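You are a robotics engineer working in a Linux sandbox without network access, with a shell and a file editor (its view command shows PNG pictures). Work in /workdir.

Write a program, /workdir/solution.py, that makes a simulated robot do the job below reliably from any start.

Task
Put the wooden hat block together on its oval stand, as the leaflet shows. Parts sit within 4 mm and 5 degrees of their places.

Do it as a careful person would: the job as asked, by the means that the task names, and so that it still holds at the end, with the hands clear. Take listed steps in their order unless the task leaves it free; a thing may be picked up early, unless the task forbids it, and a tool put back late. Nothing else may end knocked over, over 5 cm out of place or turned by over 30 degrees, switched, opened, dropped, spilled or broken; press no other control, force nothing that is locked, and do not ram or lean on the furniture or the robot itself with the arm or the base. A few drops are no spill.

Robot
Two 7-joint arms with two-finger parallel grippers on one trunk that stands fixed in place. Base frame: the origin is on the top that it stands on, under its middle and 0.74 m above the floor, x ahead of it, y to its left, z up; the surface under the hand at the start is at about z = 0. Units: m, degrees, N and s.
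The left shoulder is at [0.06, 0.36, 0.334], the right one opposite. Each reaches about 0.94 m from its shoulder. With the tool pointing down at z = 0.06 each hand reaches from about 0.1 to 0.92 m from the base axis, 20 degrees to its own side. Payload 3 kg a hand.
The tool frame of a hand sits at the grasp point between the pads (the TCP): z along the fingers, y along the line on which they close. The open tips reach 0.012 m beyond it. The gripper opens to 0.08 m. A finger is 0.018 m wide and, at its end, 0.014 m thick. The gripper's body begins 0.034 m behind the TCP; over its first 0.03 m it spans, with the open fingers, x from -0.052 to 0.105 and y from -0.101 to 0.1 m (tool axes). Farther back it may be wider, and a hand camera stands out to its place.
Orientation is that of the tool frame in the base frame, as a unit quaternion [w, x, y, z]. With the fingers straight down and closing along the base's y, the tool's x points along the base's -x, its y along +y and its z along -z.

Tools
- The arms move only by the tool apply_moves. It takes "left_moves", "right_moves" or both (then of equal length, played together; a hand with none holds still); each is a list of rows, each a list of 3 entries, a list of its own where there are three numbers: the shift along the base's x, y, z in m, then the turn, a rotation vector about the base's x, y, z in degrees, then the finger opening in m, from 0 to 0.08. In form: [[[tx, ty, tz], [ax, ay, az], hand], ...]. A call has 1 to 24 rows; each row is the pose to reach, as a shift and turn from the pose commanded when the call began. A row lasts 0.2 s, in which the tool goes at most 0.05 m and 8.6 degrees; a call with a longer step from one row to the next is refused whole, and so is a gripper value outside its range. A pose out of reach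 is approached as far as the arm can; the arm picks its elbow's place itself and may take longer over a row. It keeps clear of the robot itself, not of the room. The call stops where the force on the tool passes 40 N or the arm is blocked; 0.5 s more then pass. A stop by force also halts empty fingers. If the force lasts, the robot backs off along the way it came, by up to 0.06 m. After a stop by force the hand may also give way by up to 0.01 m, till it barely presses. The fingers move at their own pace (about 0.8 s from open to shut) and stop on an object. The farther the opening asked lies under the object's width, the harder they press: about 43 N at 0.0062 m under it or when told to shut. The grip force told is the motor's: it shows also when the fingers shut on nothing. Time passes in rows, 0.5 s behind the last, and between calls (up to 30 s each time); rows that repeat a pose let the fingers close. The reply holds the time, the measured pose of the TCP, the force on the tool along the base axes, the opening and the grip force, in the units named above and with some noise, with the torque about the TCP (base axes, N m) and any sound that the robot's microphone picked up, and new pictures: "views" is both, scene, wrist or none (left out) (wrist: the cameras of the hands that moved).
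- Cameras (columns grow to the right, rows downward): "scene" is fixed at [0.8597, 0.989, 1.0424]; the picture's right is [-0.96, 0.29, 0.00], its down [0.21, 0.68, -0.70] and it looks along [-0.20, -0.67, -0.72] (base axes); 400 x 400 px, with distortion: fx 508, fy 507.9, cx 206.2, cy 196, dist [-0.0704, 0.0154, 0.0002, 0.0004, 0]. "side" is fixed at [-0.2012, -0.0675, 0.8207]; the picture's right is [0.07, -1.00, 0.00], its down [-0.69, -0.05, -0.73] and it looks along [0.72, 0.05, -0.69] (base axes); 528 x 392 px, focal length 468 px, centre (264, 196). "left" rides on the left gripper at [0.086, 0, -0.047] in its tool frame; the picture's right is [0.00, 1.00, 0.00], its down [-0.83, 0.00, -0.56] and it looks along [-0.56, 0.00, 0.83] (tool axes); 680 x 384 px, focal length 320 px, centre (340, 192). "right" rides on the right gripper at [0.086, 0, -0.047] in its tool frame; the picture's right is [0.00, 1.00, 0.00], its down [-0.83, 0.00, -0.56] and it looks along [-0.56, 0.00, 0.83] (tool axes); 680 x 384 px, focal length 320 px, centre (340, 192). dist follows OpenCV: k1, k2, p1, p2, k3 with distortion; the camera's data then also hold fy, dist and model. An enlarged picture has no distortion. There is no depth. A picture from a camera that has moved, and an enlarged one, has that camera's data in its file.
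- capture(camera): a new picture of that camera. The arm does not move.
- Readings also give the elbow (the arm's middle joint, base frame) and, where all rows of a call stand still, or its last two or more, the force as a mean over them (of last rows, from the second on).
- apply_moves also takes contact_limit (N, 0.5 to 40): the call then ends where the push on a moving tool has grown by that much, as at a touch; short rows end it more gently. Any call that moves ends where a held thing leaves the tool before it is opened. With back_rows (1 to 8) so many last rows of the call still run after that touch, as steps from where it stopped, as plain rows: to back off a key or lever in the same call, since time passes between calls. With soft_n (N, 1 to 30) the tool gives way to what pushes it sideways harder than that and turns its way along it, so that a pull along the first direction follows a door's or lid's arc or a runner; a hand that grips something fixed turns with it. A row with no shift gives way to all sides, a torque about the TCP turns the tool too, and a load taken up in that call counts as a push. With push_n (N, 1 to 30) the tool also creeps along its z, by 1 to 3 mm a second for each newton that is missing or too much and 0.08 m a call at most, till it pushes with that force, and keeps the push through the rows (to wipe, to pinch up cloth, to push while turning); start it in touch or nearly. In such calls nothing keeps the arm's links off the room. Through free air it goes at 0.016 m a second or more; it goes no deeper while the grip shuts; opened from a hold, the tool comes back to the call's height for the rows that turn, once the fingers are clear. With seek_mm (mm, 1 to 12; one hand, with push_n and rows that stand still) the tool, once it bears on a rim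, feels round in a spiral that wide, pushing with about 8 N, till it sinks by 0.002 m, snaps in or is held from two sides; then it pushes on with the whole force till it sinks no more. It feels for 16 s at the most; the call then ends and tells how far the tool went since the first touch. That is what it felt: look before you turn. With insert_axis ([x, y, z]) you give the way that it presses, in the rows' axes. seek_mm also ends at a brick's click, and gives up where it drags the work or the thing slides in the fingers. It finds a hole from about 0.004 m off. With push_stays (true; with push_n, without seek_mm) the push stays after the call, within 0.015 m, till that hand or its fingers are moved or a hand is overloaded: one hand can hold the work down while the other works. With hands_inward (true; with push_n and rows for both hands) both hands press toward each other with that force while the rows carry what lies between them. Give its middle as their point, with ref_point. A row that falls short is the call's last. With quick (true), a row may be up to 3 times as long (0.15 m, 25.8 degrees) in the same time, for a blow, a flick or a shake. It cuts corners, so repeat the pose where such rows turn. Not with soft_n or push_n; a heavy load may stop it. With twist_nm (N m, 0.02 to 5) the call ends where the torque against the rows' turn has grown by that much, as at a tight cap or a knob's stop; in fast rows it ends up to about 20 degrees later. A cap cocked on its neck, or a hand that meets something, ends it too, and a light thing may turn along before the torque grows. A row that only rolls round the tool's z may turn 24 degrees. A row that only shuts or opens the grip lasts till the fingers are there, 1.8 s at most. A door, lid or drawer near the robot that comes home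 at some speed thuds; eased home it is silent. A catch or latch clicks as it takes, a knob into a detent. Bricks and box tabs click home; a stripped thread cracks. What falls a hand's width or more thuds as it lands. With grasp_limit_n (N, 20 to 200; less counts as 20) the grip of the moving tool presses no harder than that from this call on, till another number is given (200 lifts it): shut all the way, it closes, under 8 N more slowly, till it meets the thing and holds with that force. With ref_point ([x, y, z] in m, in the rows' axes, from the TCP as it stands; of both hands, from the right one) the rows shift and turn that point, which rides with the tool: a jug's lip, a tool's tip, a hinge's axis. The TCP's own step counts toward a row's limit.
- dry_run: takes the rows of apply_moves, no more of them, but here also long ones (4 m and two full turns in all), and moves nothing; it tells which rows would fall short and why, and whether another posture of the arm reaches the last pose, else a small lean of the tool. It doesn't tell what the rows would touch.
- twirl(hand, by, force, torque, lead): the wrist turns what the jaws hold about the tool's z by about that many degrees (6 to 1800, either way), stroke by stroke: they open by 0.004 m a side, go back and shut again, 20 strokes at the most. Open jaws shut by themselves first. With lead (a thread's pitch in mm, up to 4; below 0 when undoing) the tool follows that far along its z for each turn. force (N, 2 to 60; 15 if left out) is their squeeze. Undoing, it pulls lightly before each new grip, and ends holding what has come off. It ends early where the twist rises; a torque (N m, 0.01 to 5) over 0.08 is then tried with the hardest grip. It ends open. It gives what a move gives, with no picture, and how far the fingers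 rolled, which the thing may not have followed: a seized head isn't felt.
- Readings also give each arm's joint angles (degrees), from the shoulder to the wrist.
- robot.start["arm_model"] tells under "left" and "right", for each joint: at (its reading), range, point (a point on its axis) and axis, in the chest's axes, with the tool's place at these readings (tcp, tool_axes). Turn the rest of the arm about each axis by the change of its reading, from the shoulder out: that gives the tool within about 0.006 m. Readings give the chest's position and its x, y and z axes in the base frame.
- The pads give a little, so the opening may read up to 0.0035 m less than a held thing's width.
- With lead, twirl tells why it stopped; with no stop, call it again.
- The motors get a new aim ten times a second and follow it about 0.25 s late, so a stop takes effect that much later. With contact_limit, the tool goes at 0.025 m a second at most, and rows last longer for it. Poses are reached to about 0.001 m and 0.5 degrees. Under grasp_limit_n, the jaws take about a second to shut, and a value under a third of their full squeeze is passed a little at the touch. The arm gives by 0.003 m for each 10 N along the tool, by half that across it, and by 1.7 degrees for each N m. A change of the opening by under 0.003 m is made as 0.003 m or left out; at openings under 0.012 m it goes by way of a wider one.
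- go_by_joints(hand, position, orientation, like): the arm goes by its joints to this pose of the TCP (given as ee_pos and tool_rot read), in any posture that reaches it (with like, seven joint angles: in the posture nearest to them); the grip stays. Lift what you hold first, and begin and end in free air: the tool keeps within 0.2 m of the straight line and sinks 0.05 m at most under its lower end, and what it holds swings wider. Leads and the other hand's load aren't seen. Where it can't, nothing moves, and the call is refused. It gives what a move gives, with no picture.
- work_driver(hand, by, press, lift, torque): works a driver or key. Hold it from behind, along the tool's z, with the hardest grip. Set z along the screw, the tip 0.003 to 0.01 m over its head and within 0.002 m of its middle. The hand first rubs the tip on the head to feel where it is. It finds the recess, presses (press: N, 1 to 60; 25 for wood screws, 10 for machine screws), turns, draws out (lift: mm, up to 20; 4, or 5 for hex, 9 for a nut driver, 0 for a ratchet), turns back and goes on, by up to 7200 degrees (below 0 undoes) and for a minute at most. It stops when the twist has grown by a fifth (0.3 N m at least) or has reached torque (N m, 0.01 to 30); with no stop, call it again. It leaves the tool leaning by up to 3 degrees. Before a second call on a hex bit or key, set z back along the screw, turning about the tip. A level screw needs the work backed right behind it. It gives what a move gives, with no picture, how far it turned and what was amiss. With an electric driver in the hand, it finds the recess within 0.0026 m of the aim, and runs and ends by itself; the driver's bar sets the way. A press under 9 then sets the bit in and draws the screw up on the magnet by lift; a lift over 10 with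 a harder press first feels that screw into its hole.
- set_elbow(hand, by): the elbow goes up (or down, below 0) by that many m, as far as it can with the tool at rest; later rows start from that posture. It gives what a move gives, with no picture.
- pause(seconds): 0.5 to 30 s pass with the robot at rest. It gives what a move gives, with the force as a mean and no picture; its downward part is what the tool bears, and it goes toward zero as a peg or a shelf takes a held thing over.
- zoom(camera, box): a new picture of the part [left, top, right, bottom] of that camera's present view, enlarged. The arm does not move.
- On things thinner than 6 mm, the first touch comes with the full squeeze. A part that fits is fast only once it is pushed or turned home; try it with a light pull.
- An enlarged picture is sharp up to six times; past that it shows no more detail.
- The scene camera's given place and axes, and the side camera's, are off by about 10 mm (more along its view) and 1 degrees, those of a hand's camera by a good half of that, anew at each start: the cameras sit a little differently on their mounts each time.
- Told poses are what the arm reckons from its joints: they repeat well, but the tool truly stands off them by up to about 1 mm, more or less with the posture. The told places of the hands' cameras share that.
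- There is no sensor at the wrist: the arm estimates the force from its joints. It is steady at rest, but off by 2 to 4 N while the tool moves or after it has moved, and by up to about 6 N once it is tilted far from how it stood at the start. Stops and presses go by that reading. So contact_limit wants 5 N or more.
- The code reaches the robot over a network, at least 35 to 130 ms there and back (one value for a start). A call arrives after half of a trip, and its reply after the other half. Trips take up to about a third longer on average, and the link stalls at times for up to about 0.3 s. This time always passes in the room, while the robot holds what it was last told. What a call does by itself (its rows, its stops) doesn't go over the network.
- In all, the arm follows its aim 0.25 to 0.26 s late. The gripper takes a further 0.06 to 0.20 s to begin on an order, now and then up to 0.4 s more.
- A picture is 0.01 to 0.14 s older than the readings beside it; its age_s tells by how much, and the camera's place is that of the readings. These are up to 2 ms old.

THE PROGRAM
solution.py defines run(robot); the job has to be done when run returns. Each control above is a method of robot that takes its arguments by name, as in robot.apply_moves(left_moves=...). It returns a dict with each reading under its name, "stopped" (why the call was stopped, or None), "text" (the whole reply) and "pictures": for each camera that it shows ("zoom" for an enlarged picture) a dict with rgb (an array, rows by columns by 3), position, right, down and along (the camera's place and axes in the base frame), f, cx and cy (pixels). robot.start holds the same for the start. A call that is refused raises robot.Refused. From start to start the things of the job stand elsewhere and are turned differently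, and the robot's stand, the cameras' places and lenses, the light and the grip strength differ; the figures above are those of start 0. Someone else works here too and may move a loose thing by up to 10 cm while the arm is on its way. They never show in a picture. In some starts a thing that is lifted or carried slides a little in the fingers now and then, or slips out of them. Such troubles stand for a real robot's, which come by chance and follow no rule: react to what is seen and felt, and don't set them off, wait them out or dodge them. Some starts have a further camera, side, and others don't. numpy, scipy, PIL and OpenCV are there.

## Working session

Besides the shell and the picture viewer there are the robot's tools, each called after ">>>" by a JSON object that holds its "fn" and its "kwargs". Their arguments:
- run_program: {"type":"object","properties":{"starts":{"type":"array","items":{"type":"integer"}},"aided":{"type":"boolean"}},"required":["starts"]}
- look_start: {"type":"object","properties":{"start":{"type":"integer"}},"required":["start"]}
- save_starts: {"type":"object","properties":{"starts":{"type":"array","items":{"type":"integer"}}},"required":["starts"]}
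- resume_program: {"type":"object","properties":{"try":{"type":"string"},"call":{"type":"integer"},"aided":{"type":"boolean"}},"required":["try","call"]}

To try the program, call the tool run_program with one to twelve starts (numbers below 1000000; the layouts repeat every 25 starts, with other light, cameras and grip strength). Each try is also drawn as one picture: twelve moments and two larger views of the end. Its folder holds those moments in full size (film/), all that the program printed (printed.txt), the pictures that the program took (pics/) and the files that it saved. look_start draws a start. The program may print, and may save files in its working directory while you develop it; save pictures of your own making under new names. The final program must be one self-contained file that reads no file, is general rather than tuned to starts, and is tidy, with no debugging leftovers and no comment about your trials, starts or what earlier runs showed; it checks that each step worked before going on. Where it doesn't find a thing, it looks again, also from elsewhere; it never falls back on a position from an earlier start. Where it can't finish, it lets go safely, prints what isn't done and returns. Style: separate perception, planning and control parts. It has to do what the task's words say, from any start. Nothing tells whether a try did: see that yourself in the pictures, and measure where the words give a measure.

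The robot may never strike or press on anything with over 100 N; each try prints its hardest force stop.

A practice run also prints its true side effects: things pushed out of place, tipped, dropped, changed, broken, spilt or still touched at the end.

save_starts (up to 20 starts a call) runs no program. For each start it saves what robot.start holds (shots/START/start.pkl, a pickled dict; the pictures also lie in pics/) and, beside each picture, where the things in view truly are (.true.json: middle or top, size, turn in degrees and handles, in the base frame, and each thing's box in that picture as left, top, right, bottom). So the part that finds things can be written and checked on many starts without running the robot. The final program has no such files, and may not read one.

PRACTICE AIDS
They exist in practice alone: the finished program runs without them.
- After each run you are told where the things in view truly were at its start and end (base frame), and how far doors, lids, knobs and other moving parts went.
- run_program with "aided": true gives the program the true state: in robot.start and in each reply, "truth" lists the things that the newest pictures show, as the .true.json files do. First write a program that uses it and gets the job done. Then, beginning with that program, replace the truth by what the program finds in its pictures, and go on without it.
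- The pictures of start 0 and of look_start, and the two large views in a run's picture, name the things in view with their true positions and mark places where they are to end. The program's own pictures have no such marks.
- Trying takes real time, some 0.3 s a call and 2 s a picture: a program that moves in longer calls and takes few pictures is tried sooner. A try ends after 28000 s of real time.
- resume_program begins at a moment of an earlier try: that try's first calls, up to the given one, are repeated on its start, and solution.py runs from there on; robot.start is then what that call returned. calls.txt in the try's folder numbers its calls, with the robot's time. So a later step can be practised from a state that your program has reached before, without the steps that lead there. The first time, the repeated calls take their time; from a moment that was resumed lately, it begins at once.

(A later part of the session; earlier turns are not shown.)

```bash
cd /workdir; cat src/d_planning.py
```

```text
# ======================================================================================
# Planning: clearances, routes and viewpoints
# ======================================================================================

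TOOL_DOWN = turn(Y, 180)


class Room:
    """The table and all the solids that a moving arm has to keep clear of."""

    FAR = 0.04

    def __init__(self, things, solids=()):
        self.solids = [(solid, thing.pose) for thing in things for solid in thing.shape.solids]
        self.solids += [(solid, np.eye(4)) for solid in solids]

    def clearance(self, clouds, radii=0.0):
        """For each cloud of points or balls, the least distance to anything, FAR at most."""
        points = clouds.reshape(-1, 3)
        radii = np.broadcast_to(radii, clouds.shape[:2]).ravel()
        gaps = np.minimum(points[:, 2] - radii, self.FAR)
        reach = self.FAR + radii.max()
        for solid, T in self.solids:
            corners = apply(T, solid.corners)
            low, high = corners.min(0) - reach, corners.max(0) + reach
            near = np.flatnonzero(points[:, 2] < high[2])
            near = near[((points[near] > low) & (points[near] < high)).all(1)]
            gaps[near] = np.minimum(gaps[near], solid.distance(apply(inverse(T), points[near])) - radii[near])
        return gaps.reshape(len(clouds), -1).min(1)

    def clearance_at(self, poses, points):
        """The clearance of one rigid cloud at each of the poses."""
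        poses = np.reshape(poses, (-1, 4, 4))
        return self.clearance(points @ poses[:, :3, :3].transpose(0, 2, 1) + poses[:, None, :3, 3])

    def hides(self, eye, points):
        hidden = np.zeros(len(points), bool)
        for solid, T in self.solids:
            hidden |= solid.hides(apply(inverse(T), eye), apply(inverse(T), points), -0.001)
        return hidden


def viewpoint(eye, target, facing):
    """The tool pose whose camera looks from eye at target, with the picture's lower edge toward a heading."""
    along = unit(np.subtract(target, eye))
    right = unit(np.cross(turn(Z, facing)[:3, 0] + 0.5 * Z, along))
    return pose(eye, np.c_[right, np.cross(along, right), along]) @ inverse(CAMERA_ON_TOOL)


def mirrored(hand, point):
    return np.multiply(point, [1, 1 if hand == "left" else -1, 1])


def survey_poses(hand, again=False):
    """Views from high up that cover this hand's side of the table; again, from other places."""
    views = [((0.42, 0.46, 0.54), (0.62, 0.42, 0), 0), ((0.38, 0.12, 0.54), (0.58, 0.18, 0), 25),
             ((0.62, 0.16, 0.54), (0.26, 0.16, 0), -165), ((0.56, 0.62, 0.52), (0.48, 0.36, 0), -95)]
    if again:
        views = [((0.36, 0.50, 0.58), (0.44, 0.36, 0), -60), ((0.72, 0.34, 0.52), (0.40, 0.34, 0), -150),
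                 ((0.55, 0.02, 0.56), (0.55, 0.34, 0), 70), ((0.42, 0.25, 0.58), (0.70, 0.25, 0), 0)]
    side = mirrored(hand, Y)[1]
    return [viewpoint(mirrored(hand, eye), mirrored(hand, target), side * facing) for eye, target, facing in views]


def in_steps(poses, length=0.02, degrees=10.0):
    """The straight lines through the poses, cut into steps; without the first pose."""
    path = []
    for start, goal in zip(poses, poses[1:]):
        distance, angle = gap_between(start, goal)
        count = max(int(np.ceil(max(distance / length, angle / degrees))), 1)
        path += [between(start, goal, (i + 1) / count) for i in range(count)]
    return path


class Router:
    """Finds postures and routes for the arms as they stand, among the things as they are believed to lie."""

    ROUTE_GAP = 0.025
    DETOURS = [(x, y, z) for z in (0, 0.12) for x in (0, -0.12, 0.12) for y in (0, -0.15, 0.15) if x or y]
    COARSE_GRIPPER = thinned(Gripper.points(FULL_OPENING), 0.02)

    def __init__(self, body, scene):
        self.body, self.scene = body, scene
        self.homes = {hand: chain.postures(pose(mirrored(hand, (0.4, 0.52, 0.42))) @ TOOL_DOWN)[0][0]
                      for hand, chain in body.chains.items()}

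    def room(self, hand, without=(), other_at_home=False):
        idle = other(hand)
        chain = self.body.chains[idle]
        clouds = chain.clouds(self.homes[idle], FULL_OPENING) if other_at_home else self.body.clouds(idle)
        links, gripper = clouds[:len(Chain.RADII)], np.vstack(clouds[len(Chain.RADII):])
        return Room([thing for thing in self.scene.found() if thing not in without],
                    [MAST] + [Solid(cloud) for cloud in links + [gripper]])

    def clearance(self, hand, q, room):
        """The clearance of the whole arm in each posture."""
        chain = self.body.chains[hand]
        return np.minimum(room.clearance(*chain.balls(q)), room.clearance_at(chain.forward(q)[2], self.COARSE_GRIPPER))

    def route(self, hand, goal):
        """Postures that lead to the goal through free air, or None."""
        chain, start, room = self.body.chains[hand], self.body.joints(hand), self.room(hand)
        ends = chain.forward([start, goal])[2]
        routes = [[goal]]
        for rise in (0.08, 0.2):
            (above_start, above_goal), _ = chain.follow([start, goal], shifted(ends, rise * Z))
            routes += [[above_goal, goal], [above_start, goal], [above_start, above_goal, goal]]
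        routes += [[self.homes[hand], goal], [above_start, self.homes[hand], above_goal, goal]]
        detours, reached = chain.follow(start, [shifted(ends[0], shift) for shift in self.DETOURS], rounds=20)
        routes += [[detour, *rest, goal] for rest in ([], [above_goal]) for detour in detours[reached]]
        needed = min(self.ROUTE_GAP, self.clearance(hand, np.array([start, goal]), room).min() - 0.002)
        lowest = min(*ends[:, 2, 3], 0.3) - 0.02
        for route in routes:
            legs = zip([start] + route, route)
            path = np.vstack([np.linspace(a, b, int(np.abs(b - a).max() / 4) + 2) for a, b in legs])
            if chain.forward(path)[2][:, 2, 3].min() > lowest and self.clearance(hand, path, room).min() > needed:
                return route
        return None

    def watching(self, hand, points):
        """Postures, the best first, in which this hand's camera sees the points crosswise to the other one's."""
        chain, target = self.body.chains[hand], points.mean(0)
        eyes = np.array([target + distance * (turn(Z, bearing) @ turn(Y, -rise))[:3, 0]
                         for distance in (0.36, 0.46) for rise in (35, 48) for bearing in range(0, 360, 15)])
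        q, reached = chain.postures([viewpoint(eye, target, heading(target - eye)) for eye in eyes])
        clouds, room = self.body.clouds(other(hand)), self.room(hand)
        sinking = Room([], [Solid(np.vstack([cloud + 0.07 * Z, cloud - 0.12 * Z])) for cloud in clouds])
        usable = reached & (chain.strain(q) < 0.7)
        usable &= np.minimum(self.clearance(hand, q, room), self.clearance(hand, q, sinking)) > 0.035
        screens = Room([self.scene.leaflet] if self.scene.leaflet.pose is not None else [], map(Solid, clouds))
        other_view = unit(self.body.tool(other(hand))[:3, 0] * [1, 1, 0])
        costs = [abs(unit((eye - target) * [1, 1, 0]) @ other_view) + 3 * screens.hides(eye, points).mean()
                 + 2 * np.linalg.norm(eye - target) + eye[2] for eye in eyes[usable]]
        return q[usable][np.argsort(costs + 0.5 * chain.strain(q[usable]))]


class Load:
    """A part in the fingers, and the clear paths for the tool that carries it."""

    GAP = 0.018

    def __init__(self, hold, room):
        shape, to_part = hold.part.shape, inverse(hold.grasp)
        self.room, self.corners = room, apply(to_part, shape.corners)
        self.points = np.vstack([apply(to_part, shape.skin), thinned(Gripper.points(hold.planned.width), 0.015)])

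    def bottom(self, tool):
        return apply(tool, self.corners)[:, 2].min()

    def at_height(self, tool, height):
        return shifted(tool, (height - self.bottom(tool)) * Z)

    def clearance(self, path):
        return self.room.clearance_at([path[0], *in_steps(path, 0.025, 12)], self.points).min()

    def level_paths(self, start, end):
        """Paths that rise at the start, each no higher than it must, turning either way round; with their costs."""
        first = max(self.bottom(start) + 0.02 * (self.bottom(start) < 0.06), self.bottom(end) + 0.012)
        for long_way in (False, True):
            for height in np.r_[first + np.arange(0, 0.12, 0.015), 0.24, 0.3]:
                up = self.at_height(start, height)
                twist = twist_between(up, self.at_height(end, height))
                if long_way:
                    twist[3:] *= 1 - 2 * np.pi / max(np.linalg.norm(twist[3:]), 1e-3)
                if np.linalg.norm(twist[3:]) > 4.8:
                    break
                path = [nudged(up, share * twist) for share in (0, 1 / 3, 2 / 3, 1)]
                if self.clearance(path) > self.GAP:
                    yield 0.3 * long_way + 2 * (height - first), path
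                    break


class Relief:
    """How high the things reach over each spot of the table, with a gap all round them."""

    CELL = 0.004
    SIZE = 800

    def __init__(self, points, gap):
        heights = np.zeros((self.SIZE, self.SIZE), np.float32)
        np.maximum.at(heights.ravel(), self._index(points + self.CELL * self.SIZE / 2), points[:, 2])
        disc = cv2.getStructuringElement(cv2.MORPH_ELLIPSE, (2 * round(gap / self.CELL) + 1,) * 2)
        self.heights = cv2.dilate(heights, disc) + gap

    def _index(self, points):
        return np.round(points[..., :2] / self.CELL).astype(int) @ [self.SIZE, 1]

    def lifts(self, places, cloud):
        """How far the cloud has to be raised to be clear at each of the places."""
        cloud = cloud[np.argsort(cloud[:, 2])]
        offsets, lowest = np.unique(self._index(cloud), return_index=True)
        rows = self._index(places + self.CELL * self.SIZE / 2)
        return np.array([(self.heights.take(row[:, None] + offsets, mode="clip") - cloud[lowest, 2]).max(1)
                         for row in rows])


def cheapest_way(axes, costs, steps, start, goal):
    """The cells at which the cheapest way through a grid bends, given what a metre costs in each; none without a way."""
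    cells = np.arange(costs.size).reshape(costs.shape)
    places, links = np.stack(np.meshgrid(*axes, indexing="ij"), -1), []
    for step in steps:
        here, there = (tuple(slice(max(sign * s, 0), n + min(sign * s, 0)) for s, n in zip(step, costs.shape))
                       for sign in (-1, 1))
        weights = (costs[here] + costs[there]) / 2 * (np.linalg.norm(places[there] - places[here], axis=-1) + 1e-6)
        links.append([column[weights < np.inf] for column in (weights, cells[here], cells[there])])
    weights, tails, heads = map(np.concatenate, zip(*links))
    graph = csr_matrix((weights, (tails, heads)), (costs.size, costs.size))
    totals, onward = dijkstra(graph, directed=False, indices=cells[goal], return_predecessors=True)
    way = [cells[start]] if totals[cells[start]] < np.inf else []
    while way and way[-1] != cells[goal]:
        way.append(onward[way[-1]])
    bends = [cell for i, cell in enumerate(way) if not 0 < i < len(way) - 1 or way[i - 1] + way[i + 1] != 2 * cell]
    return [np.unravel_index(cell, costs.shape) for cell in bends]


class LowRoad:
    """The path on which a dropped load would do the least harm: low, round the things, and far from the table's edges.

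    It is sought among the stages of the load's turn, its heights, and a grid of places.
    """

    SPACING = 0.015
    HEIGHTS = BOARD_TOP + np.r_[np.arange(0.02, 0.16, 0.015), 0.19, 0.24]
    STEPS = [*np.eye(4, dtype=int), (0, 0, 1, 1), (0, 0, 1, -1)]

    def __init__(self, planner, hold, load, level):
        """Takes the way to turn from a level path between the same ends."""
        self.load, self.start, self.end = load, hold.part.pose @ hold.grasp, level[-1]
        twist = 3 * twist_between(level[0], level[1]) * [0, 0, 0, 1, 1, 1]
        cuts = np.linspace(0, 1, int(np.linalg.norm(twist) / 0.8) + 2)
        shares = [[0], *np.linspace(cuts[:-1], cuts[1:], 7, axis=1), [1]]
        stages = [[load.at_height(nudged(pose(rotation=self.start[:3, :3]), share * twist), 0) for share in sector]
                  for sector in shares]
        self.tools = [stage[len(stage) // 2] for stage in stages]
        self.clouds = [np.vstack([apply(T, load.points) for T in stage]) for stage in stages]
        self.axes = [np.array([np.mean(sector) for sector in shares]) * np.linalg.norm(twist) / 4, self.HEIGHTS]
        for first, last in zip(self.start[:2, 3], self.end[:2, 3]):
            low, high = np.round((np.sort([0, last - first]) + [-0.25, 0.25]) / self.SPACING)
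            self.axes.append(first + self.SPACING * np.arange(low, high))
        self.places = np.stack(np.meshgrid(*self.axes[2:], [0], indexing="ij"), -1)[:, :, 0]
        self.things = np.vstack([apply(thing.pose, thing.shape.skin) for thing in planner.scene.found()
                                 if thing is not hold.part])
        self.costs = self._harm(planner.scene.table) + self._effort(planner, hold.hand)

    def _lifts(self, gap):
        relief = Relief(self.things, gap)
        return np.array([relief.lifts(self.places, cloud) for cloud in self.clouds])[:, None]

    def _harm(self, table):
        """What is at stake in each cell: the part may topple, roll off the table, fall on another, or graze one."""
        heights, lifts = self.HEIGHTS[:, None, None], self._lifts(Load.GAP)
        inside = np.maximum(-table.distance(self.places.reshape(-1, 3)), 0).reshape(self.places.shape[:2])
        rolls_off = np.exp(-0.5 * (inside / (0.015 + 0.55 * heights)) ** 2)
        return 0.01 + 0.2 * heights + 0.5 * rolls_off + 0.1 * (lifts > 0.1) + 0.3 * (lifts > heights)

    def _effort(self, planner, hand):
        """What it costs the arm to reach each cell, judged at a few of them."""
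        few, efforts = self.places[1::3, 1::3], []
        for tool in self.tools:
            tools = [shifted(tool, place + 0.06 * Z) for place in few.reshape(-1, 3)]
            costs = np.minimum(0.03 * planner.reach_costs(hand, tools, self.load.room), 0.5)
            efforts.append(cv2.resize(costs.reshape(few.shape[:2]), self.places.shape[1::-1]))
        return np.array(efforts)[:, None]

    def _cell(self, stage, tool, height):
        level = min(np.searchsorted(self.HEIGHTS, height), len(self.HEIGHTS) - 1)
        return (stage, level, *(np.abs(axis - at).argmin() for axis, at in zip(self.axes[2:], tool[:2, 3])))

    def paths(self, goal_height):
        """The best paths that may pass things closely, and then less so."""
        ends = self._cell(0, self.start, self.load.bottom(self.start) - 0.004), self._cell(-1, self.end, goal_height)
        for gap in (0.008, 0.014):
            costs = np.where(self._lifts(gap) > self.HEIGHTS[:, None, None], np.inf, self.costs)
            for stage, level, i, j in ends:
                costs[stage, level:, i, j] = self.costs[stage, level:, i, j]
            path = [shifted(self.tools[stage], self.places[i, j] + self.HEIGHTS[level] * Z)
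                    for stage, level, i, j in cheapest_way(self.axes, costs, self.STEPS, *ends)]
            if path and self.load.clearance(path) > min(0.005, self.load.clearance(path[:1]) - 0.001):
                yield path


@dataclass
class Transfer:
    hand: str
    part: Estimate
    grasp: Grasp
    goal: Goal
    posture: np.ndarray = None


class Planner:
    """Chooses which part goes where, in which hand and by which grasp."""

    BACK_OFF = np.array([pose(-distance * Z) for distance in (0, 0.008, 0.02, 0.04, 0.06)])
    HOVER_HEIGHT = 0.21
    LEAST_REACH = 0.32
    OWN_BASE = 0.133
    LEAST_GAP = 0.0012
    ARM_GAP = 0.008
    MOST_STRAIN = 0.88
    PUSHING_ROOM = 0.3

    def __init__(self, router, assembly):
        self.router, self.assembly, self.scene, self.chains = router, assembly, router.scene, router.body.chains
        self.grudges = Counter()

    def approach(self, tool):
        """The tool high over a grasp, with its wrist well off the shoulders, and then in line with it."""
        ready = tool @ self.BACK_OFF[-1]
        hover = shifted(ready, max(self.HOVER_HEIGHT - ready[2, 3], 0.02) * Z)
        for chain in self.chains.values():
            away = (apply(hover, -0.2 * Z) - chain.shoulder) * [1, 1, 0]
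            hover = shifted(hover, max(self.LEAST_REACH - np.linalg.norm(away), 0) * unit(away))
        return hover, ready

    def crowding(self, room, tool, grasp, way=()):
        """From zero for a gripper with room on its way to or from a grasp, to infinite where it would hit."""
        gaps = room.clearance_at(tool @ self.BACK_OFF, grasp.points)
        path = in_steps([*way, tool, *self.approach(tool)[::-1]], 0.03)
        if gaps.min() < self.LEAST_GAP or room.clearance_at(path, grasp.points).min() < self.LEAST_GAP:
            return np.inf
        return 4 * np.mean(np.clip(1 - gaps / 0.012, 0, 1) ** 2)

    def is_free(self, goal, part, without=()):
        others = [thing for thing in self.assembly.movable() if thing not in (part, *without)]
        poses = shifted(self.assembly.way(goal), 0.004 * Z)
        return Room(others).clearance_at(poses, part.shape.skin).min() > 0.003

    def board_points(self, margin):
        grid = itertools.product(*(np.linspace(-h, h, int(2 * h / 0.035) + 1) for h in BOARD.high[:2] - margin))
        return apply(self.scene.board.pose, [(x, y, BOARD_TOP) for x, y in grid])

    def spots(self, part, allowed=None):
        """Places on the board with the most room round them, where the part could stand for a while."""
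        if self.scene.board.pose is None:
            return []
        room = np.vstack([apply(thing.pose, thing.shape.skin) for thing in self.scene.found()
                          if thing not in (part, self.scene.board)])
        margin = np.linalg.norm(part.shape.corners[:, :2], axis=1).max() + 0.008
        points = self.board_points(margin)
        space = np.minimum(cKDTree(room[:, :2]).query(points[:, :2])[0], 0.145 + margin)
        merits, chosen = space - 0.1 * np.linalg.norm(points - part.pose[:3, 3], axis=1), []
        if allowed:
            merits[~allowed(points)] = -1
        while len(chosen) < 6 and merits.max() > -1:
            chosen.append(points[merits.argmax()])
            merits[np.linalg.norm(points - chosen[-1], axis=1) < 0.07] = -1
        poses = [pose(point) @ turn(Z, yaw) for point in chosen for yaw in range(0, 360, 30)]
        return [Goal(part.shape, T, on_stand=False) for T in poses if self._stands_clear(part, T, room)]

    @staticmethod
    def _stands_clear(part, T, room):
        near = room[np.linalg.norm((room - T[:3, 3])[:, :2], axis=1) < 0.2] * [1, 1, 0] + (T[2, 3] + 0.005) * Z
        return not len(near) or part.shape.distance(apply(inverse(T), near)).min() > 0.025

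    def carry(self, hand, q, start, hold, goal, room, most_strain=MOST_STRAIN):
        """The best path that takes a part from the tool's start to above the goal, and its cost."""
        way = self.assembly.way(goal) @ hold.grasp
        least, best = np.inf, None
        for cost, path in Load(hold, room).level_paths(start, way[0]):
            strain = self.strain_along(self.chains[hand], q, [start] + path + list(way), room)
            if strain < most_strain and cost + strain ** 2 < least:
                least, best = cost + strain ** 2, path
                if strain < 0.4:
                    break
        return least, best

    @staticmethod
    def strain_along(chain, q, poses, room):
        """The worst strain of an arm that follows the poses; infinite where it can't, or would hit something."""
        postures = []
        for T in in_steps(poses, 0.06, 20):
            (q,), (reached,) = chain.follow(q, T, rounds=4)
            if not reached:
                return np.inf
            postures.append(q)
        is_clear = room.clearance(*chain.balls(postures)).min() > Planner.ARM_GAP
        return chain.strain(np.array(postures)).max() if is_clear else np.inf

    def reach_costs(self, hand, tools, room):
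        """How hard each of the tool's poses is for the arm; infinite where it can't get there clear of the room."""
        chain = self.chains[hand]
        q, reached = chain.postures(tools)
        strain, is_clear = chain.strain(q), room.clearance(*chain.balls(q)) > self.ARM_GAP
        is_clear &= np.linalg.norm(np.reshape(tools, (-1, 4, 4))[:, :2, 3] - chain.shoulder[:2], axis=1) > self.OWN_BASE
        return np.where(reached & is_clear & (strain < self.MOST_STRAIN), 2 * strain ** 2, np.inf)

    def picks(self, shape, T, room):
        """The hands and grasps that can take a part of that shape at T, each with its cost."""
        grasps = [grasp for grasp in GRASPS[shape] if (T @ grasp.pose)[2, 2] < -0.5]
        costs = {grasp: grasp.cost + self.crowding(room, T @ grasp.pose, grasp) for grasp in grasps}
        grasps = [grasp for grasp in grasps if costs[grasp] < np.inf]
        for hand in HANDS if grasps else []:
            reach_costs = self.reach_costs(hand, [T @ grasp.pose for grasp in grasps], room)
            yield from ((costs[grasp] + cost, hand, grasp) for grasp, cost in zip(grasps, reach_costs) if cost < np.inf)

    def _options(self, part, goals, without):
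        """Transfers of the part whose two ends can be reached, each with the least that it will cost."""
        room = Room([thing for thing in self.scene.found() if thing not in (part, *without)])
        goals = [goal for goal in goals if self.is_free(goal, part, without)]
        for pick_cost, hand, grasp in self.picks(part.shape, part.pose, room) if goals else []:
            ends = [self.assembly.way(goal)[-1] @ grasp.pose for goal in goals]
            for goal, end, place_cost in zip(goals, ends, self.reach_costs(hand, ends, room)):
                distance, angle = gap_between(part.pose @ grasp.pose, end)
                cost = pick_cost + place_cost + distance + angle / 400 + self.grudges[hand, grasp] + self.grudges[part]
                if cost < np.inf:
                    yield cost, Transfer(hand, part, grasp, goal)

    def _checked_cost(self, transfer, room, limit):
        """What a transfer costs beyond its two ends' reach; infinite if it can't be done for less than the limit."""
        hand, part, grasp = transfer.hand, transfer.part, transfer.grasp
        way, pick = self.assembly.way(transfer.goal) @ grasp.pose, part.pose @ grasp.pose
        cost = self.crowding(room, way[-1], grasp, way[:-1])
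        if cost >= limit:
            return np.inf
        chain, (hover, ready) = self.chains[hand], self.approach(pick)
        transfer.posture = chain.postures(hover)[0][0]
        strain = self.strain_along(chain, transfer.posture, [hover, ready, pick], room)
        if strain > self.MOST_STRAIN or cost + strain ** 2 >= limit:
            return np.inf
        q, hold = chain.follow(transfer.posture, pick)[0][0], Hold(hand, part, grasp.pose, grasp)
        return cost + strain ** 2 + self.carry(hand, q, pick, hold, transfer.goal, room)[0]

    def best_transfer(self, parts, goals_of, without=()):
        options = sorted((option for part in parts for option in self._options(part, goals_of(part), without)),
                         key=lambda option: option[0])
        rooms = {(hand, part): self.router.room(hand, (part, *without), other_at_home=True)
                 for hand in HANDS for part in parts}
        least, best = np.inf, None
        for cost, transfer in options[:200]:
            if cost + 0.3 >= least:
                break
            cost += self._checked_cost(transfer, rooms[transfer.hand, transfer.part], least - cost)
            if cost < least:
                least, best = cost, transfer
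        return best

    def seats(self, part):
        return self.assembly.free_seats(part.shape)

    def next_transfer(self):
        """A due part into its seat, or else to where it can be held better; but first whatever blocks that."""
        due = [part for part in self.assembly.due() if part.pose is not None]
        others = [part for part in self.assembly.movable() if part not in due]
        for goals in (self.seats, self.spots):
            if transfer := self.best_transfer(due, goals):
                return transfer
            if others and self.best_transfer(due, goals, others):
                blockers = others
                for part in others:
                    fewer = [blocker for blocker in blockers if blocker is not part]
                    blockers = fewer if fewer and self.best_transfer(due, goals, fewer) else blockers
                if transfer := self.best_transfer(blockers, self.spots):
                    return transfer
        return None

    def next_clearing(self):
        """The loose part that is nearest to a due one goes well away from it, to make room for pushing that."""
        due = [part for part in self.assembly.due() if part.pose is not None]
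        distance = cKDTree([apply(part.pose, part.shape.middle) for part in due]).query
        gaps = {part: distance(part.pose[:3, 3])[0] for part in self.assembly.movable() if part not in due}

        def far_spots(part):
            return self.spots(part, lambda points: distance(points)[0] > self.PUSHING_ROOM + 0.02)

        near = sorted((part for part in gaps if gaps[part] < self.PUSHING_ROOM), key=gaps.get)
        return next(filter(None, (self.best_transfer([part], far_spots) for part in near)), None)

    def delivery(self, hold, goals):
        """The first of the goals that the part can be taken to as it is held, and a path there that keeps it low."""
        hand, body = hold.hand, self.router.body
        chain, q, start = self.chains[hand], body.joints(hand), body.tool(hand)
        room, held = self.router.room(hand, (hold.part,)), Grasp(hold.grasp, hold.planned.width - 0.005, 0.0)
        for goal in goals:
            way = self.assembly.way(goal) @ hold.grasp
            if self.is_free(goal, hold.part) and self.has_room(room, way, held):
                if level := self.carry(hand, q, start, hold, goal, room, np.inf)[1]:
                    load = Load(hold, room)
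                    lows = LowRoad(self, hold, load, level).paths(load.bottom(way[0]) + 0.005)
                    easy = (path for path in lows
                            if self.strain_along(chain, q, [start, *path, *way], room) < self.MOST_STRAIN)
                    return goal, next(easy, level)
        return None, None

    @staticmethod
    def has_room(room, way, grasp):
        return room.clearance_at(in_steps(way), grasp.points).min() > -0.002
```

```bash
cd /workdir; cat src/f_job.py
```

```text
# ======================================================================================
# Control: the job
# ======================================================================================

class Stuck(Exception):
    """There is no way to go on."""


class Job:
    """Fetches and seats one part after the other, and looks after every step."""

    MAX_ROUNDS = 90
    TRIES_PER_GOAL = 3
    TOUCH = 9.0
    BUMP = 12.0
    SHOVE = 15.0
    # The squeeze on a piece as it is tipped up: light while it would shove the board.
    SQUEEZES = np.interp(Lying.TIPPINGS, (15, 45), (8, 11))
    GIVE = 0.0002
    # The brim's holes have to slide over the pegs' tips, and the key between the crown pieces.
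    PRESS = {BRIM: 24.0, LONG: TOUCH, SHORT: TOUCH, KEY: 16.0}
    ON_PEGS = PEG_TOP - STAND_TOP - 0.005
    SHORT_OF_UPRIGHT = 0.004
    # Where else a part is tried, in its own frame, when it lands on something instead of going in.
    FEELERS = [(0, 0), (0, 0), (0, 0.0007), (0, -0.0007), (0.001, 0.0014), (-0.001, -0.0014), (0.0015, 0), (-0.0015, 0)]

    def __init__(self, robot):
        self.body, self.scene = Body(robot), Scene()
        self.assembly, self.router = Assembly(self.scene), Router(self.body, self.scene)
        self.planner = Planner(self.router, self.assembly)
        self.hold = self.goal = None

    def work(self):
        for _ in range(self.MAX_ROUNDS):
            try:
                if self.scene.missing() or self.assembly.is_upset():
                    self.survey()
                if not self.hold and not self.assembly.loose():
                    self.inspect()
                    if not self.assembly.loose():
                        return
                    continue
                self.take_step()
            except Setback as setback:
                print(f"Setback: {setback}")
                self.withdraw()
        raise Stuck("too many setbacks")

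    def take_step(self):
        if self.hold:
            self.deliver()
        elif transfer := self.planner.next_transfer():
            self.fetch(transfer)
        elif push := self.next_push(Righter, filter(Righter.is_lying, self.scene.parts)):
            self.push(*push)
        elif transfer := self.planner.next_clearing():
            self.fetch(transfer)
        elif push := self.next_push(Nudger, filter(Nudger.can_push, self.assembly.due())):
            self.push(*push)
        else:
            raise Stuck(f"there is no way to take hold of the {self.assembly.due()[0].shape.name}")

    # Moving

    def travel(self, hand, q):
        """Takes an empty hand to a posture; tells whether there was a route."""
        if np.abs(q - self.body.joints(hand)).max() < 5:
            return True
        route = self.router.route(hand, q)
        for posture in route or []:
            self.body.swing(hand, posture)
        return route is not None

    def send_home(self, hand):
        """Takes an empty hand out of the way; where the other arm hems it in, that one goes first if it can."""
        homes = self.router.homes
        if not self.travel(hand, homes[hand]) and not self.hold and self.travel(other(hand), homes[other(hand)]):
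            self.travel(hand, homes[hand])

    def move(self, hand, poses, **options):
        """Moves a hand, and the belief about what it holds; tells why it stopped early, if it did."""
        stopped = self.body.move(hand, poses, **options)
        if self.hold and self.hold.hand == hand:
            part = self.hold.part
            part.pose = self.body.tool(hand) @ inverse(self.hold.grasp)
            if self.body.width(hand) < self.hold.planned.width - 0.012:
                self.hold = None
                self.scene.lose(part)
                raise Setback(f"the {part.shape.name} slipped out of the fingers")
        return stopped

    def move_freely(self, hand, poses, **options):
        if stopped := self.move(hand, poses, **options):
            raise Setback(f"the {hand} hand met something: {stopped}")

    def withdraw(self):
        """Takes each hand that is down among the things straight up."""
        for hand in HANDS:
            tool, holds = self.body.tool(hand), self.hold and self.hold.hand == hand
            try:
                if holds:
                    self.move(hand, [shifted(tool, 0.02 * Z)])
                elif tool[2, 3] < Planner.HOVER_HEIGHT:
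                    self.move(hand, self.planner.approach(tool)[::-1])
            except Setback as setback:
                print(f"Setback: {setback}")

    # Looking

    def view(self, hand, of=None):
        picture = self.body.picture(hand, of)
        return View(picture, self.scene.mounts[hand], self.body.clouds("left") + self.body.clouds("right"))

    def track(self, views):
        """Updates the scene from the views, along with how the held part sits in the fingers."""
        found, hold = self.scene.found(), self.hold
        if hold:
            T = self.body.tool(hold.hand) @ inverse(hold.grasp)
            self.scene.assume(hold.part, T, Scene.in_hand(T, hold.grasp))
        self.scene.track(views, hold)
        if hold:
            hold.grasp = inverse(hold.part.pose) @ self.body.tool(hold.hand)
        return [thing for thing in found if thing.pose is None]

    def look(self, views):
        if gone := self.track(views):
            raise Setback(f"the {gone[0].shape.name} is no longer where it was")

    def tour(self, hand, again):
        postures, reached = self.body.chains[hand].postures(survey_poses(hand, again))
        views = [self.view(hand) for q in postures[reached] if self.travel(hand, q)]
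        self.send_home(hand)
        return views

    def survey(self):
        """Searches for the missing things from high up: where last seen, then everywhere, then from other places."""
        hands = [other(self.hold.hand)] if self.hold else HANDS
        for hand in hands:
            self.send_home(hand)
        near = [hand for hand in hands if self.scene.was_on_side(mirrored(hand, Y))]
        rounds = [(near, False), ([hand for hand in hands if hand not in near], False), (hands, True)]
        views, upset = [], self.assembly.is_upset()
        for group, again in (each for each in rounds if each[0]):
            views += [view for hand in group for view in self.tour(hand, again)]
            upset = upset and not self.scene.search_block(views, self.assembly.confirmed)
            if self.scene.found():
                self.track(views)
            self.scene.search(views, self.assembly.vacancies())
            if not self.scene.missing():
                break
        self.assembly.confirm()
        due = self.assembly.due()
        if self.scene.stand.pose is None or not self.hold and due and all(part.pose is None for part in due):
            raise Stuck("can't find the " + ", ".join(thing.shape.name for thing in self.scene.missing()))

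    def inspect(self):
        """Looks the finished block over from both sides."""
        views = []
        for hand in HANDS:
            self.send_home(hand)
        for hand in HANDS:
            points = self.block_points()
            if self.watch(hand, points):
                views.append(self.view(hand, points))
            self.send_home(hand)
        self.look(views)

    def block_points(self):
        return apply(self.scene.stand.pose, np.vstack([oval(0.135, 0.12, 0.02, 16), oval(0.08, 0.06, 0.13, 12)]))

    def watch(self, hand, points):
        return any(self.travel(hand, q) for q in self.router.watching(hand, points)[:6])

    # Fetching

    def fetch(self, transfer):
        hand, part, grasp = transfer.hand, transfer.part, transfer.grasp
        self.send_home(other(hand))
        self.planner.grudges[hand, grasp] += 0.5
        if not self.travel(hand, transfer.posture):
            raise Setback(f"the {hand} arm has no route to the {part.shape.name}")
        self.body.openings[hand] = grasp.entering
        planned = part.pose
        pick = self.checked_pick(transfer, planned)
        self.move_freely(hand, [self.planner.approach(pick)[1]], contact_limit=self.BUMP)
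        pick = self.checked_pick(transfer, planned)
        self.move_freely(hand, [self.planner.approach(pick)[1], pick], contact_limit=self.BUMP)
        self.body.set_opening(hand, 0.0)
        if not -0.007 < self.body.width(hand) - grasp.width < 0.004:
            self.body.set_opening(hand, grasp.entering)
            self.scene.lose(part)
            raise Setback(f"the fingers didn't close well on the {part.shape.name}")
        self.planner.grudges[hand, grasp] -= 0.5
        self.planner.grudges[part] += 1
        self.assembly.confirmed.pop(part, None)
        self.hold, self.goal = Hold(hand, part, grasp.pose, grasp), transfer.goal
        self.move_freely(hand, [shifted(self.body.tool(hand), 0.012 * Z)], step=0.006)
        self.look([self.view(hand)])

    def checked_pick(self, transfer, planned):
        """The tool's pose for the grasp after a fresh look, provided that things still lie as when it was planned."""
        hand, part, grasp = transfer.hand, transfer.part, transfer.grasp
        self.check_unmoved(hand, part, planned)
        pick = part.pose @ grasp.pose
        if not self.planner.has_room(self.router.room(hand, (part,)), [*self.planner.approach(pick), pick], grasp):
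            raise Setback(f"things round the {part.shape.name} have moved")
        return pick

    def check_unmoved(self, hand, part, planned):
        self.look([self.view(hand)])
        distance, angle = gap_between(planned, part.pose)
        if distance > 0.01 or angle > 8:
            raise Setback(f"the {part.shape.name} has moved")

    # Pushing what the jaws can't take

    def next_push(self, pusher, parts):
        for part in parts if self.scene.board.pose is not None else []:
            if stroke := pusher(self.planner, part).next_stroke():
                return part, stroke
        return None

    def push(self, part, stroke):
        """Makes the stroke; where that leaves the part has then to be seen."""
        hand, (run_up, *tools) = stroke.hand, stroke.tools
        self.send_home(other(hand))
        if not self.travel(hand, stroke.posture):
            raise Setback(f"the {hand} arm has no route to the {part.shape.name}")
        self.check_unmoved(hand, part, part.pose)
        self.body.set_opening(hand, 0.0)
        self.move_freely(hand, [self.planner.approach(run_up)[1], run_up], contact_limit=self.BUMP)
        self.move(hand, tools, step=0.005, contact_limit=self.TOUCH if len(stroke.arc) else self.SHOVE)
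        self.scene.assume(part, stroke.result, Scene.ANYHOW)
        if len(stroke.arc):
            self.tip_up(hand, part, stroke.arc, unit((tools[-1] - tools[-2])[:3, 3]))
        else:
            self.move(hand, [self.body.tool(hand) @ inverse(tools[0]) @ run_up])
        self.move_freely(hand, self.planner.approach(self.body.tool(hand))[::-1], step=0.015)
        self.body.set_opening(hand, FULL_OPENING)
        self.scene.lose(part)

    def tip_up(self, hand, part, arc, ahead):
        """Takes the crown up and over from where the piece was felt to bear on the edge.

        The last bit goes by sight: let go beyond upright, the piece would rock back over the edge.
        """
        along = np.cross(Z, ahead)
        axes = [np.array([along, turn(along, angle)[:3, :3] @ ahead]) for angle in Lying.TIPPINGS]
        steps = [0, 0, *range(len(arc))]
        for i, j in zip(steps, steps[1:]):
            offset = axes[i] @ (self.body.tool(hand) - arc[i])[:3, 3]
            offset += self.GIVE * (axes[i] @ self.body.force(hand) + (0, self.SQUEEZES[j]))
            if np.abs(offset).max() > 0.018 or self.move(hand, [shifted(arc[j], offset @ axes[j])], step=0.006):
                return
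        points = apply(part.pose, box_corners(LONG.low - 0.02, LONG.high + 0.02))
        watched = self.watch(other(hand), points)
        for _ in range(3):
            self.track([self.view(hand)] + ([self.view(other(hand), points)] if watched else []))
            if part.pose is None or part.flat:
                break
            beyond = ahead @ part.pose[:3, 2] * CROWN_TOP + self.SHORT_OF_UPRIGHT
            if not 0.002 < abs(beyond) < 0.03:
                break
            self.move(hand, [shifted(self.body.tool(hand), -beyond * ahead)], step=0.003)
        self.move(hand, [shifted(self.body.tool(hand), 0.01 * Z)], step=0.002)

    # Delivering

    def deliver(self):
        """Takes the held part to its goal; if that keeps failing, to a free spot; at the worst, sets it down."""
        hand, part = self.hold.hand, self.hold.part
        self.send_home(other(hand))
        self.hold.tries += 1
        goals = []
        if self.goal and self.hold.tries <= self.TRIES_PER_GOAL:
            goals = [self.goal] + (self.planner.seats(part) if self.goal.on_stand else [])
        goal, path = self.planner.delivery(self.hold, goals + self.planner.spots(part))
        if goal is None or self.hold.tries > 2 * self.TRIES_PER_GOAL:
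            self.planner.grudges[hand, self.hold.planned] += 2
            self.put_down()
            raise Setback(f"the {part.shape.name} can't be taken anywhere as it is held")
        self.goal = goal
        self.move_freely(hand, path, step=0.025)
        box = box_corners(part.shape.low, part.shape.high)
        points = np.vstack([apply(part.pose, box), apply(self.assembly.way(goal)[-1], box)])
        points = np.vstack([points, self.block_points()]) if goal.on_stand else points
        watched = self.watch(other(hand), points)

        def look():
            self.look([self.view(hand)] + ([self.view(other(hand), points)] if watched else []))

        self.lower(goal, look)
        self.release(part.pose if goal.on_stand else goal.pose)
        look()
        self.assembly.confirm()
        if goal.on_stand and not self.assembly.seat_of(part):
            raise Setback(f"the {part.shape.name} isn't in its seat")

    def bring(self, tool, touch):
        """Takes the holding hand to a pose, or till it touches something; tells how far above that it then is."""
        hand = self.hold.hand
        self.move(hand, [tool], contact_limit=touch)
        return self.body.tool(hand)[2, 3] - tool[2, 3]

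    def align(self, goal, look):
        """Brings the held part over its goal, till a look shows that it is there."""
        hold = self.hold
        for attempt in range(5):
            look()
            hover = self.assembly.way(goal)[0] @ hold.grasp
            distance, angle = gap_between(hold.part.pose, hover @ inverse(hold.grasp))
            if attempt and distance < 0.002 and angle < 1 or not goal.on_stand and distance < 0.005 and angle < 3:
                return
            level = shifted(hover, max(self.body.tool(hold.hand)[2, 3] - hover[2, 3], 0) * Z)
            self.move_freely(hold.hand, [level, hover], contact_limit=self.BUMP)
        self.goal = None
        raise Setback(f"the {hold.part.shape.name} won't stay over its place")

    def lower(self, goal, look):
        """Sets the held part down in its goal; where it lands on something, lifts it and tries again."""
        hand, shape = self.hold.hand, goal.shape
        slack, press = (0.003, self.PRESS[shape]) if goal.on_stand else (0.006, self.TOUCH)
        for feeler in self.FEELERS:
            self.align(goal, look)
            shift = self.assembly.way(goal)[-1][:3, :2] @ feeler
            hover, *steps, end = shifted(self.assembly.way(goal) @ self.hold.grasp, shift)
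            self.bring(hover, self.BUMP)
            went_in = all(self.bring(T, press) < slack for T in steps)
            if went_in and self.bring(shifted(end, -slack * Z), self.TOUCH) < 2.2 * slack:
                return
            if goal.on_stand and shape is BRIM and self.body.tool(hand)[2, 3] - end[2, 3] < self.ON_PEGS:
                return self.ease_down(end[2, 3])
            tool = self.body.tool(hand)
            self.move(hand, [shifted(tool, (hover[2, 3] - tool[2, 3]) * Z)], step=0.01)
        self.goal = None
        self.assembly.confirmed.clear()
        raise Setback(f"the {shape.name} won't go in")

    def ease_down(self, height):
        """Frees a brim half that binds on its pegs by gripping it anew; pulling it would lift the stand."""
        hand = self.hold.hand
        for _ in range(3):
            self.body.set_opening(hand, self.hold.planned.leaving)
            self.body.set_opening(hand, 0.0)
            tool = self.body.tool(hand)
            if self.bring(shifted(tool, (height - tool[2, 3]) * Z), self.PRESS[BRIM]) < 0.002:
                return

    def put_down(self):
        """Lowers the held part till it rests on whatever is under it, and lets go."""
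        hand, part = self.hold.hand, self.hold.part
        fall = apply(part.pose, part.shape.corners)[:, 2].min() + 0.01
        self.bring(shifted(self.body.tool(hand), -fall * Z), self.TOUCH)
        self.release(part.pose)
        self.scene.lose(part)

    def release(self, T):
        """Lets go of the part, which is then expected at T, and backs away."""
        hold, self.hold = self.hold, None
        self.scene.assume(hold.part, T, Scene.RELEASED)
        self.body.set_opening(hold.hand, hold.planned.leaving)
        self.move_freely(hold.hand, self.planner.approach(self.body.tool(hold.hand))[::-1], step=0.015)

    def finish(self):
        """Leaves both hands empty and clear of the things."""
        try:
            if self.hold:
                self.put_down()
            for hand in HANDS:
                self.send_home(hand)
        except Setback as setback:
            print(f"Setback: {setback}")
            self.withdraw()


def run(robot):
    job = Job(robot)
    try:
        job.work()
        outcome = "The hat block is put together."
    except Stuck as reason:
        outcome = f"Not done: {reason}. Not in place: " + ", ".join(part.shape.name for part in job.assembly.loose())
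    finally:
        job.finish()
    print(outcome)
```

```bash
cd /workdir; cat src/e_control.py
```

```text
# ======================================================================================
# Control: the robot's readings and moves
# ======================================================================================

class Setback(Exception):
    """A step didn't work; the job goes on from a fresh look."""


class Body:
    """The robot, with poses in place of its rows and readings."""

    ROWS_PER_CALL = 20

    def __init__(self, robot):
        self.robot, self.state = robot, robot.start
        chest = pose(self.state["chest position"], np.array(self.state["chest axes"]).T)
        self.chains = {hand: Chain(self.state["arm_model"][hand], chest) for hand in HANDS}
        self.openings = dict.fromkeys(HANDS, FULL_OPENING)

    def call(self, control, **arguments):
        try:
            reply = getattr(self.robot, control)(**arguments)
        except self.robot.Refused as refusal:
            raise Setback(f"{control} was refused: {refusal}")
        self.state = {**self.state, **reply}
        return reply

    def tool(self, hand):
        w, x, y, z = self.state[hand + "_tool_rot"]
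        return pose(self.state[hand + "_ee_pos"], Rotation.from_quat([x, y, z, w]).as_matrix())

    def joints(self, hand):
        return np.array(self.state[hand + "_joint angles"])

    def width(self, hand):
        return self.state[hand + "_width"]

    def force(self, hand):
        return np.array(self.state[hand + "_wrist_force"])

    def clouds(self, hand):
        return self.chains[hand].clouds(self.joints(hand), self.width(hand))

    def move(self, hand, poses, step=0.03, **options):
        """Takes the tool through the poses in straight lines; tells why it stopped early, if it did."""
        path = [self.tool(hand)] + in_steps([self.tool(hand), *poses], step, 250 * step)
        for first in range(0, len(path) - 1, self.ROWS_PER_CALL):
            twists = [twist_between(path[first], T) for T in path[first + 1:first + 1 + self.ROWS_PER_CALL]]
            rows = [[t[:3].tolist(), np.degrees(t[3:]).tolist(), self.openings[hand]] for t in twists]
            stopped = self.call("apply_moves", **{hand + "_moves": rows}, **options)["stopped"]
            if stopped:
                return stopped
        return None

    def set_opening(self, hand, opening):
        self.openings[hand] = opening
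        self.call("apply_moves", **{hand + "_moves": [[[0, 0, 0], [0, 0, 0], opening]] * 3})

    def picture(self, hand, of=None):
        """A new picture of the hand's camera; enlarged to show the given points, if there are any."""
        if of is None:
            return self.call("capture", camera=hand)["pictures"][hand]
        lens = self.robot.start["pictures"][hand]
        size, local = np.array(lens["rgb"].shape[1::-1]), apply(inverse(self.tool(hand) @ CAMERA_ON_TOOL), of)
        pixels = local[:, :2] / local[:, 2:] * lens["f"] + [lens["cx"], lens["cy"]]
        box = np.clip([pixels.min(0) - 8, pixels.max(0) + 8], 0, size)
        return self.call("zoom", camera=hand, box=np.int32(box).ravel().tolist())["pictures"]["zoom"]

    def swing(self, hand, q):
        """Takes the arm to a posture by its joints."""
        T = self.chains[hand].forward(q)[2][0]
        x, y, z, w = Rotation.from_matrix(T[:3, :3]).as_quat()
        reply = self.call("go_by_joints", hand=hand, position=T[:3, 3].tolist(), orientation=[w, x, y, z],
                          like=q.tolist())
        if reply["stopped"] or gap_between(self.tool(hand), T)[0] > 0.02:
            raise Setback(f"the {hand} arm didn't arrive: {reply['stopped']}")
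```

```bash
cd /workdir; cat src/c_perception.py
```

```text
# ======================================================================================
# Perception: the models' edges are fitted to the pictures, along with the cameras' mounts
# ======================================================================================

def spread(shift, tilt, rise=None, spin=None):
    """The covariance of a pose that is unsure by so many metres and degrees."""
    return np.diag(np.r_[shift, shift, shift if rise is None else rise,
                         np.radians([tilt, tilt, tilt if spin is None else spin])] ** 2)


@dataclass(eq=False)
class Estimate:
    """A pose that pictures can correct: of a thing, or the error of a camera. None while it is unknown."""
    shape: Shape = None
    pose: np.ndarray = None
    flat: bool = False


class View:
    """A picture of a hand camera, with the robot's own image marked."""

    def __init__(self, picture, mount, robot_clouds):
        self.f, self.centre = picture["f"], np.array([picture["cx"], picture["cy"]]) - 0.5
        axes = Rotation.from_matrix(np.c_[picture["right"], picture["down"], picture["along"]])
        self.told = pose(picture["position"], axes.as_matrix())
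        self.mount, self.error = mount, Estimate(pose=np.eye(4))
        self.rgb = cv2.GaussianBlur(np.float32(picture["rgb"]) / 255, (0, 0), 0.7)
        self.levels = {0.5: cv2.cvtColor(self.rgb, cv2.COLOR_RGB2Lab) * np.float32([1, 1.3, 1.3])}
        self.size = np.array(self.rgb.shape[1::-1])
        self.clear = np.zeros(self.rgb.shape[:2], np.float32)
        self.clear[3:-3, 3:-3] = 1
        for cloud in robot_clouds:
            local = apply(inverse(self.pose), cloud)
            local = local[local[:, 2] > 0.04]
            if len(local) > 2:
                outline = cv2.convexHull(np.int32(self.pixels(local)))
                cv2.fillConvexPoly(self.clear, outline, 0)
                cv2.polylines(self.clear, [outline], True, 0, int(min(0.008 * self.f / local[:, 2].mean(), 200)) + 1)

    @property
    def pose(self):
        return self.told @ self.mount.pose @ self.error.pose

    def blurred(self, pace):
        """The picture in Lab colours, smooth enough to be sampled every so many pixels."""
        if pace not in self.levels:
            self.levels[pace] = cv2.GaussianBlur(self.levels[0.5], (0, 0), 1.4 * np.sqrt(pace ** 2 - 0.25))
        return self.levels[pace]

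    def pixels(self, local):
        return local[..., :2] / np.maximum(local[..., 2:], 1e-3) * self.f + self.centre

    def project(self, points):
        return self.pixels(apply(inverse(self.pose), points))

    @staticmethod
    def sample(image, pixels, how=cv2.INTER_LINEAR):
        grid = np.float32(pixels).reshape(len(pixels), -1, 2)
        return cv2.remap(image, grid, None, how).reshape(pixels.shape[:-1] + image.shape[2:])

    def shows(self, pixels):
        return self.sample(self.clear, pixels, cv2.INTER_NEAREST) > 0


@dataclass
class Sighting:
    """Points on a thing's edges, and where the nearest edges of one picture lie."""
    view: View
    thing: Estimate
    points: np.ndarray
    across: np.ndarray
    found: np.ndarray
    weights: np.ndarray
    reach: float
    slack: np.ndarray

    def misses(self):
        return ((self.view.project(apply(self.thing.pose, self.points)) - self.found) * self.across).sum(1)

    def rates(self):
        """How the misses change as the thing, the camera's mount or this one view is nudged."""
        camera, world = self.view.pose, apply(self.thing.pose, self.points)
        local = apply(inverse(camera), world)
        rate = np.c_[self.across, -(self.across * local[:, :2]).sum(1) / local[:, 2]] * self.view.f / local[:, 2:]
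        by_camera = -np.c_[rate, np.cross(local, rate)]
        rate = rate @ camera[:3, :3].T
        return {self.thing: np.c_[rate, np.cross(world - self.thing.pose[:3, 3], rate)],
                self.view.mount: by_camera, self.view.error: by_camera}

    def hits(self):
        return self.weights * np.exp(-0.5 * (self.misses() / self.slack) ** 2)


def edge_points(view, thing, others):
    """Points along the outline and the creases that the view should show, with the edges' directions."""
    shape, eye = thing.shape, view.pose[:3, 3]
    facing = (shape.normals * unit(apply(inverse(thing.pose), eye) - shape.ends.mean(1))[:, None]).sum(2)
    local = apply(inverse(view.pose) @ thing.pose, shape.ends)
    drawn = (facing.prod(1) < 0) | (shape.sharp & (facing.min(1) > 0.12))
    drawn &= local[..., 2].min(1) > 0.025
    ends, runs = shape.ends[drawn], np.diff(view.pixels(local[drawn]), axis=1)[:, 0]
    lengths = np.linalg.norm(runs, axis=1)
    stations = np.arange(2, lengths.sum(), 4 + view.f / 500)
    if not len(stations):
        return np.empty((0, 3)), np.empty((0, 2))
    edge = np.searchsorted(np.cumsum(lengths), stations)
    back = ((np.cumsum(lengths)[edge] - stations) / lengths[edge])[:, None]
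    points = ends[edge, 0] * back + ends[edge, 1] * (1 - back)
    world = apply(thing.pose, points)
    seen = np.flatnonzero(view.shows(view.project(world)))
    for blocker in {thing, *others}:
        into = inverse(blocker.pose)
        seen = seen[~blocker.shape.hides(apply(into, eye), apply(into, world[seen]), -0.0006)]
    return points[seen], unit(runs[edge[seen]])


def sight(view, thing, others, reach):
    """Looks for the thing's edges within about so many millimetres of where they should be."""
    points, along = edge_points(view, thing, others)
    if len(points) < 3:
        return None
    local = apply(inverse(view.pose) @ thing.pose, points)
    pixels, across, per_mm = view.pixels(local), along[:, ::-1] * [1, -1], 0.001 * view.f / local[:, 2]
    reach = np.clip(reach * np.median(per_mm), 2.5, 45)
    pace = 2 ** (max(round(2 * np.log2(reach / 7)), -2) / 2)
    offsets = np.arange(-reach - 3 * pace, reach + 3.1 * pace, pace)
    line = pixels[:, None] + offsets[:, None] * across[:, None]
    image = view.blurred(pace)
    profile = sum(view.sample(image, line + k * along[:, None], cv2.INTER_CUBIC) for k in (-2, -1, 0, 1, 2)) / 5
    change = profile[:, 2:] - profile[:, :-2]
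    slope = np.linalg.norm(change, axis=2) * view.shows(line[:, 1:-1])
    before, at, after, offsets = slope[:, :-2], slope[:, 1:-1], slope[:, 2:], offsets[2:-2]
    merit = np.minimum(at, 24 * pace) * (at >= before) * (at > after) * (before * after > 0)
    merit = merit * np.exp(-0.5 * (offsets / (0.7 * reach)) ** 2)
    if thing.shape is BOARD:
        # The felt is darker inward; the table's edge, which may run right beside it, is darker outward.
        merit *= change[:, 1:-1, 0] < 0
    best = np.arange(len(points)), merit.argmax(1)
    vertex = 0.5 * (before[best] - after[best]) / np.minimum(before[best] - 2 * at[best] + after[best], -1e-6)
    found = pixels + (offsets[best[1]] + pace * np.clip(vertex, -0.5, 0.5))[:, None] * across
    weights = np.clip((at[best] - 1.2) / 4, 0, 1) * (merit[best] > 0)
    return Sighting(view, thing, points, across, found, weights, reach, np.hypot(1, 0.55 * per_mm))


def sight_all(views, things, others, reach):
    return [s for view in views for thing in things if (s := sight(view, thing, others, reach))]


def adjust(estimates, information, views, things, others, reaches):
    """Moves the estimates till the things' edges lie on those of the pictures; returns what is then known."""
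    priors = [estimate.pose for estimate in estimates]
    slots = {estimate: 6 * i + np.arange(6) for i, estimate in enumerate(estimates)}
    for reach in reaches:
        sightings = sight_all(views, things, others, reach)
        for _ in range(2):
            known = information.copy()
            pull = information @ np.concatenate([twist_between(p, e.pose) for p, e in zip(priors, estimates)])
            for s in sightings:
                misses, rates = s.misses(), {e: rate for e, rate in s.rates().items() if e in slots}
                where, J = np.concatenate([slots[e] for e in rates]), np.hstack(list(rates.values()))
                blur = np.maximum(s.reach / 2.5, 0.9 * s.slack)
                weights = s.weights / (1 + (misses / blur) ** 2) ** 2 / np.maximum(blur, 1.2 * s.slack) ** 2
                known[np.ix_(where, where)] += J.T @ (J * weights[:, None])
                pull[where] += J.T @ (weights * misses)
            for estimate, twist in zip(estimates, np.linalg.solve(known, -pull).reshape(-1, 6)):
                estimate.pose = nudged(estimate.pose, twist)
    return known


def support(views, thing, others):
    """How many points of the thing's edges the views should show, and the share that they do.

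    A joint with a part of the same wood hardly shows, and doesn't count. One with the other wood would show without
    the thing as well, so its remaining edges have to bear it out.
    """
    sightings = sight_all(views, [thing], others, 2)
    if not sightings:
        return 0, 0.0
    hits = np.concatenate([s.hits() for s in sightings])
    points = apply(thing.pose, np.vstack([s.points for s in sightings]))
    own, counted = np.ones((2, len(hits)), bool)
    for part in others:
        if part is not thing and part.shape in LEAFLET_ORDER:
            apart = part.shape.distance(apply(inverse(part.pose), points)) > 0.004
            own &= apart
            counted &= apart | ((part.shape is BRIM) != (thing.shape is BRIM))
    count = counted.sum()
    return count, min(hits[counted].sum() / max(count, 1), (hits[own].sum() + 3) / (own.sum() + 3) + 0.1)
```

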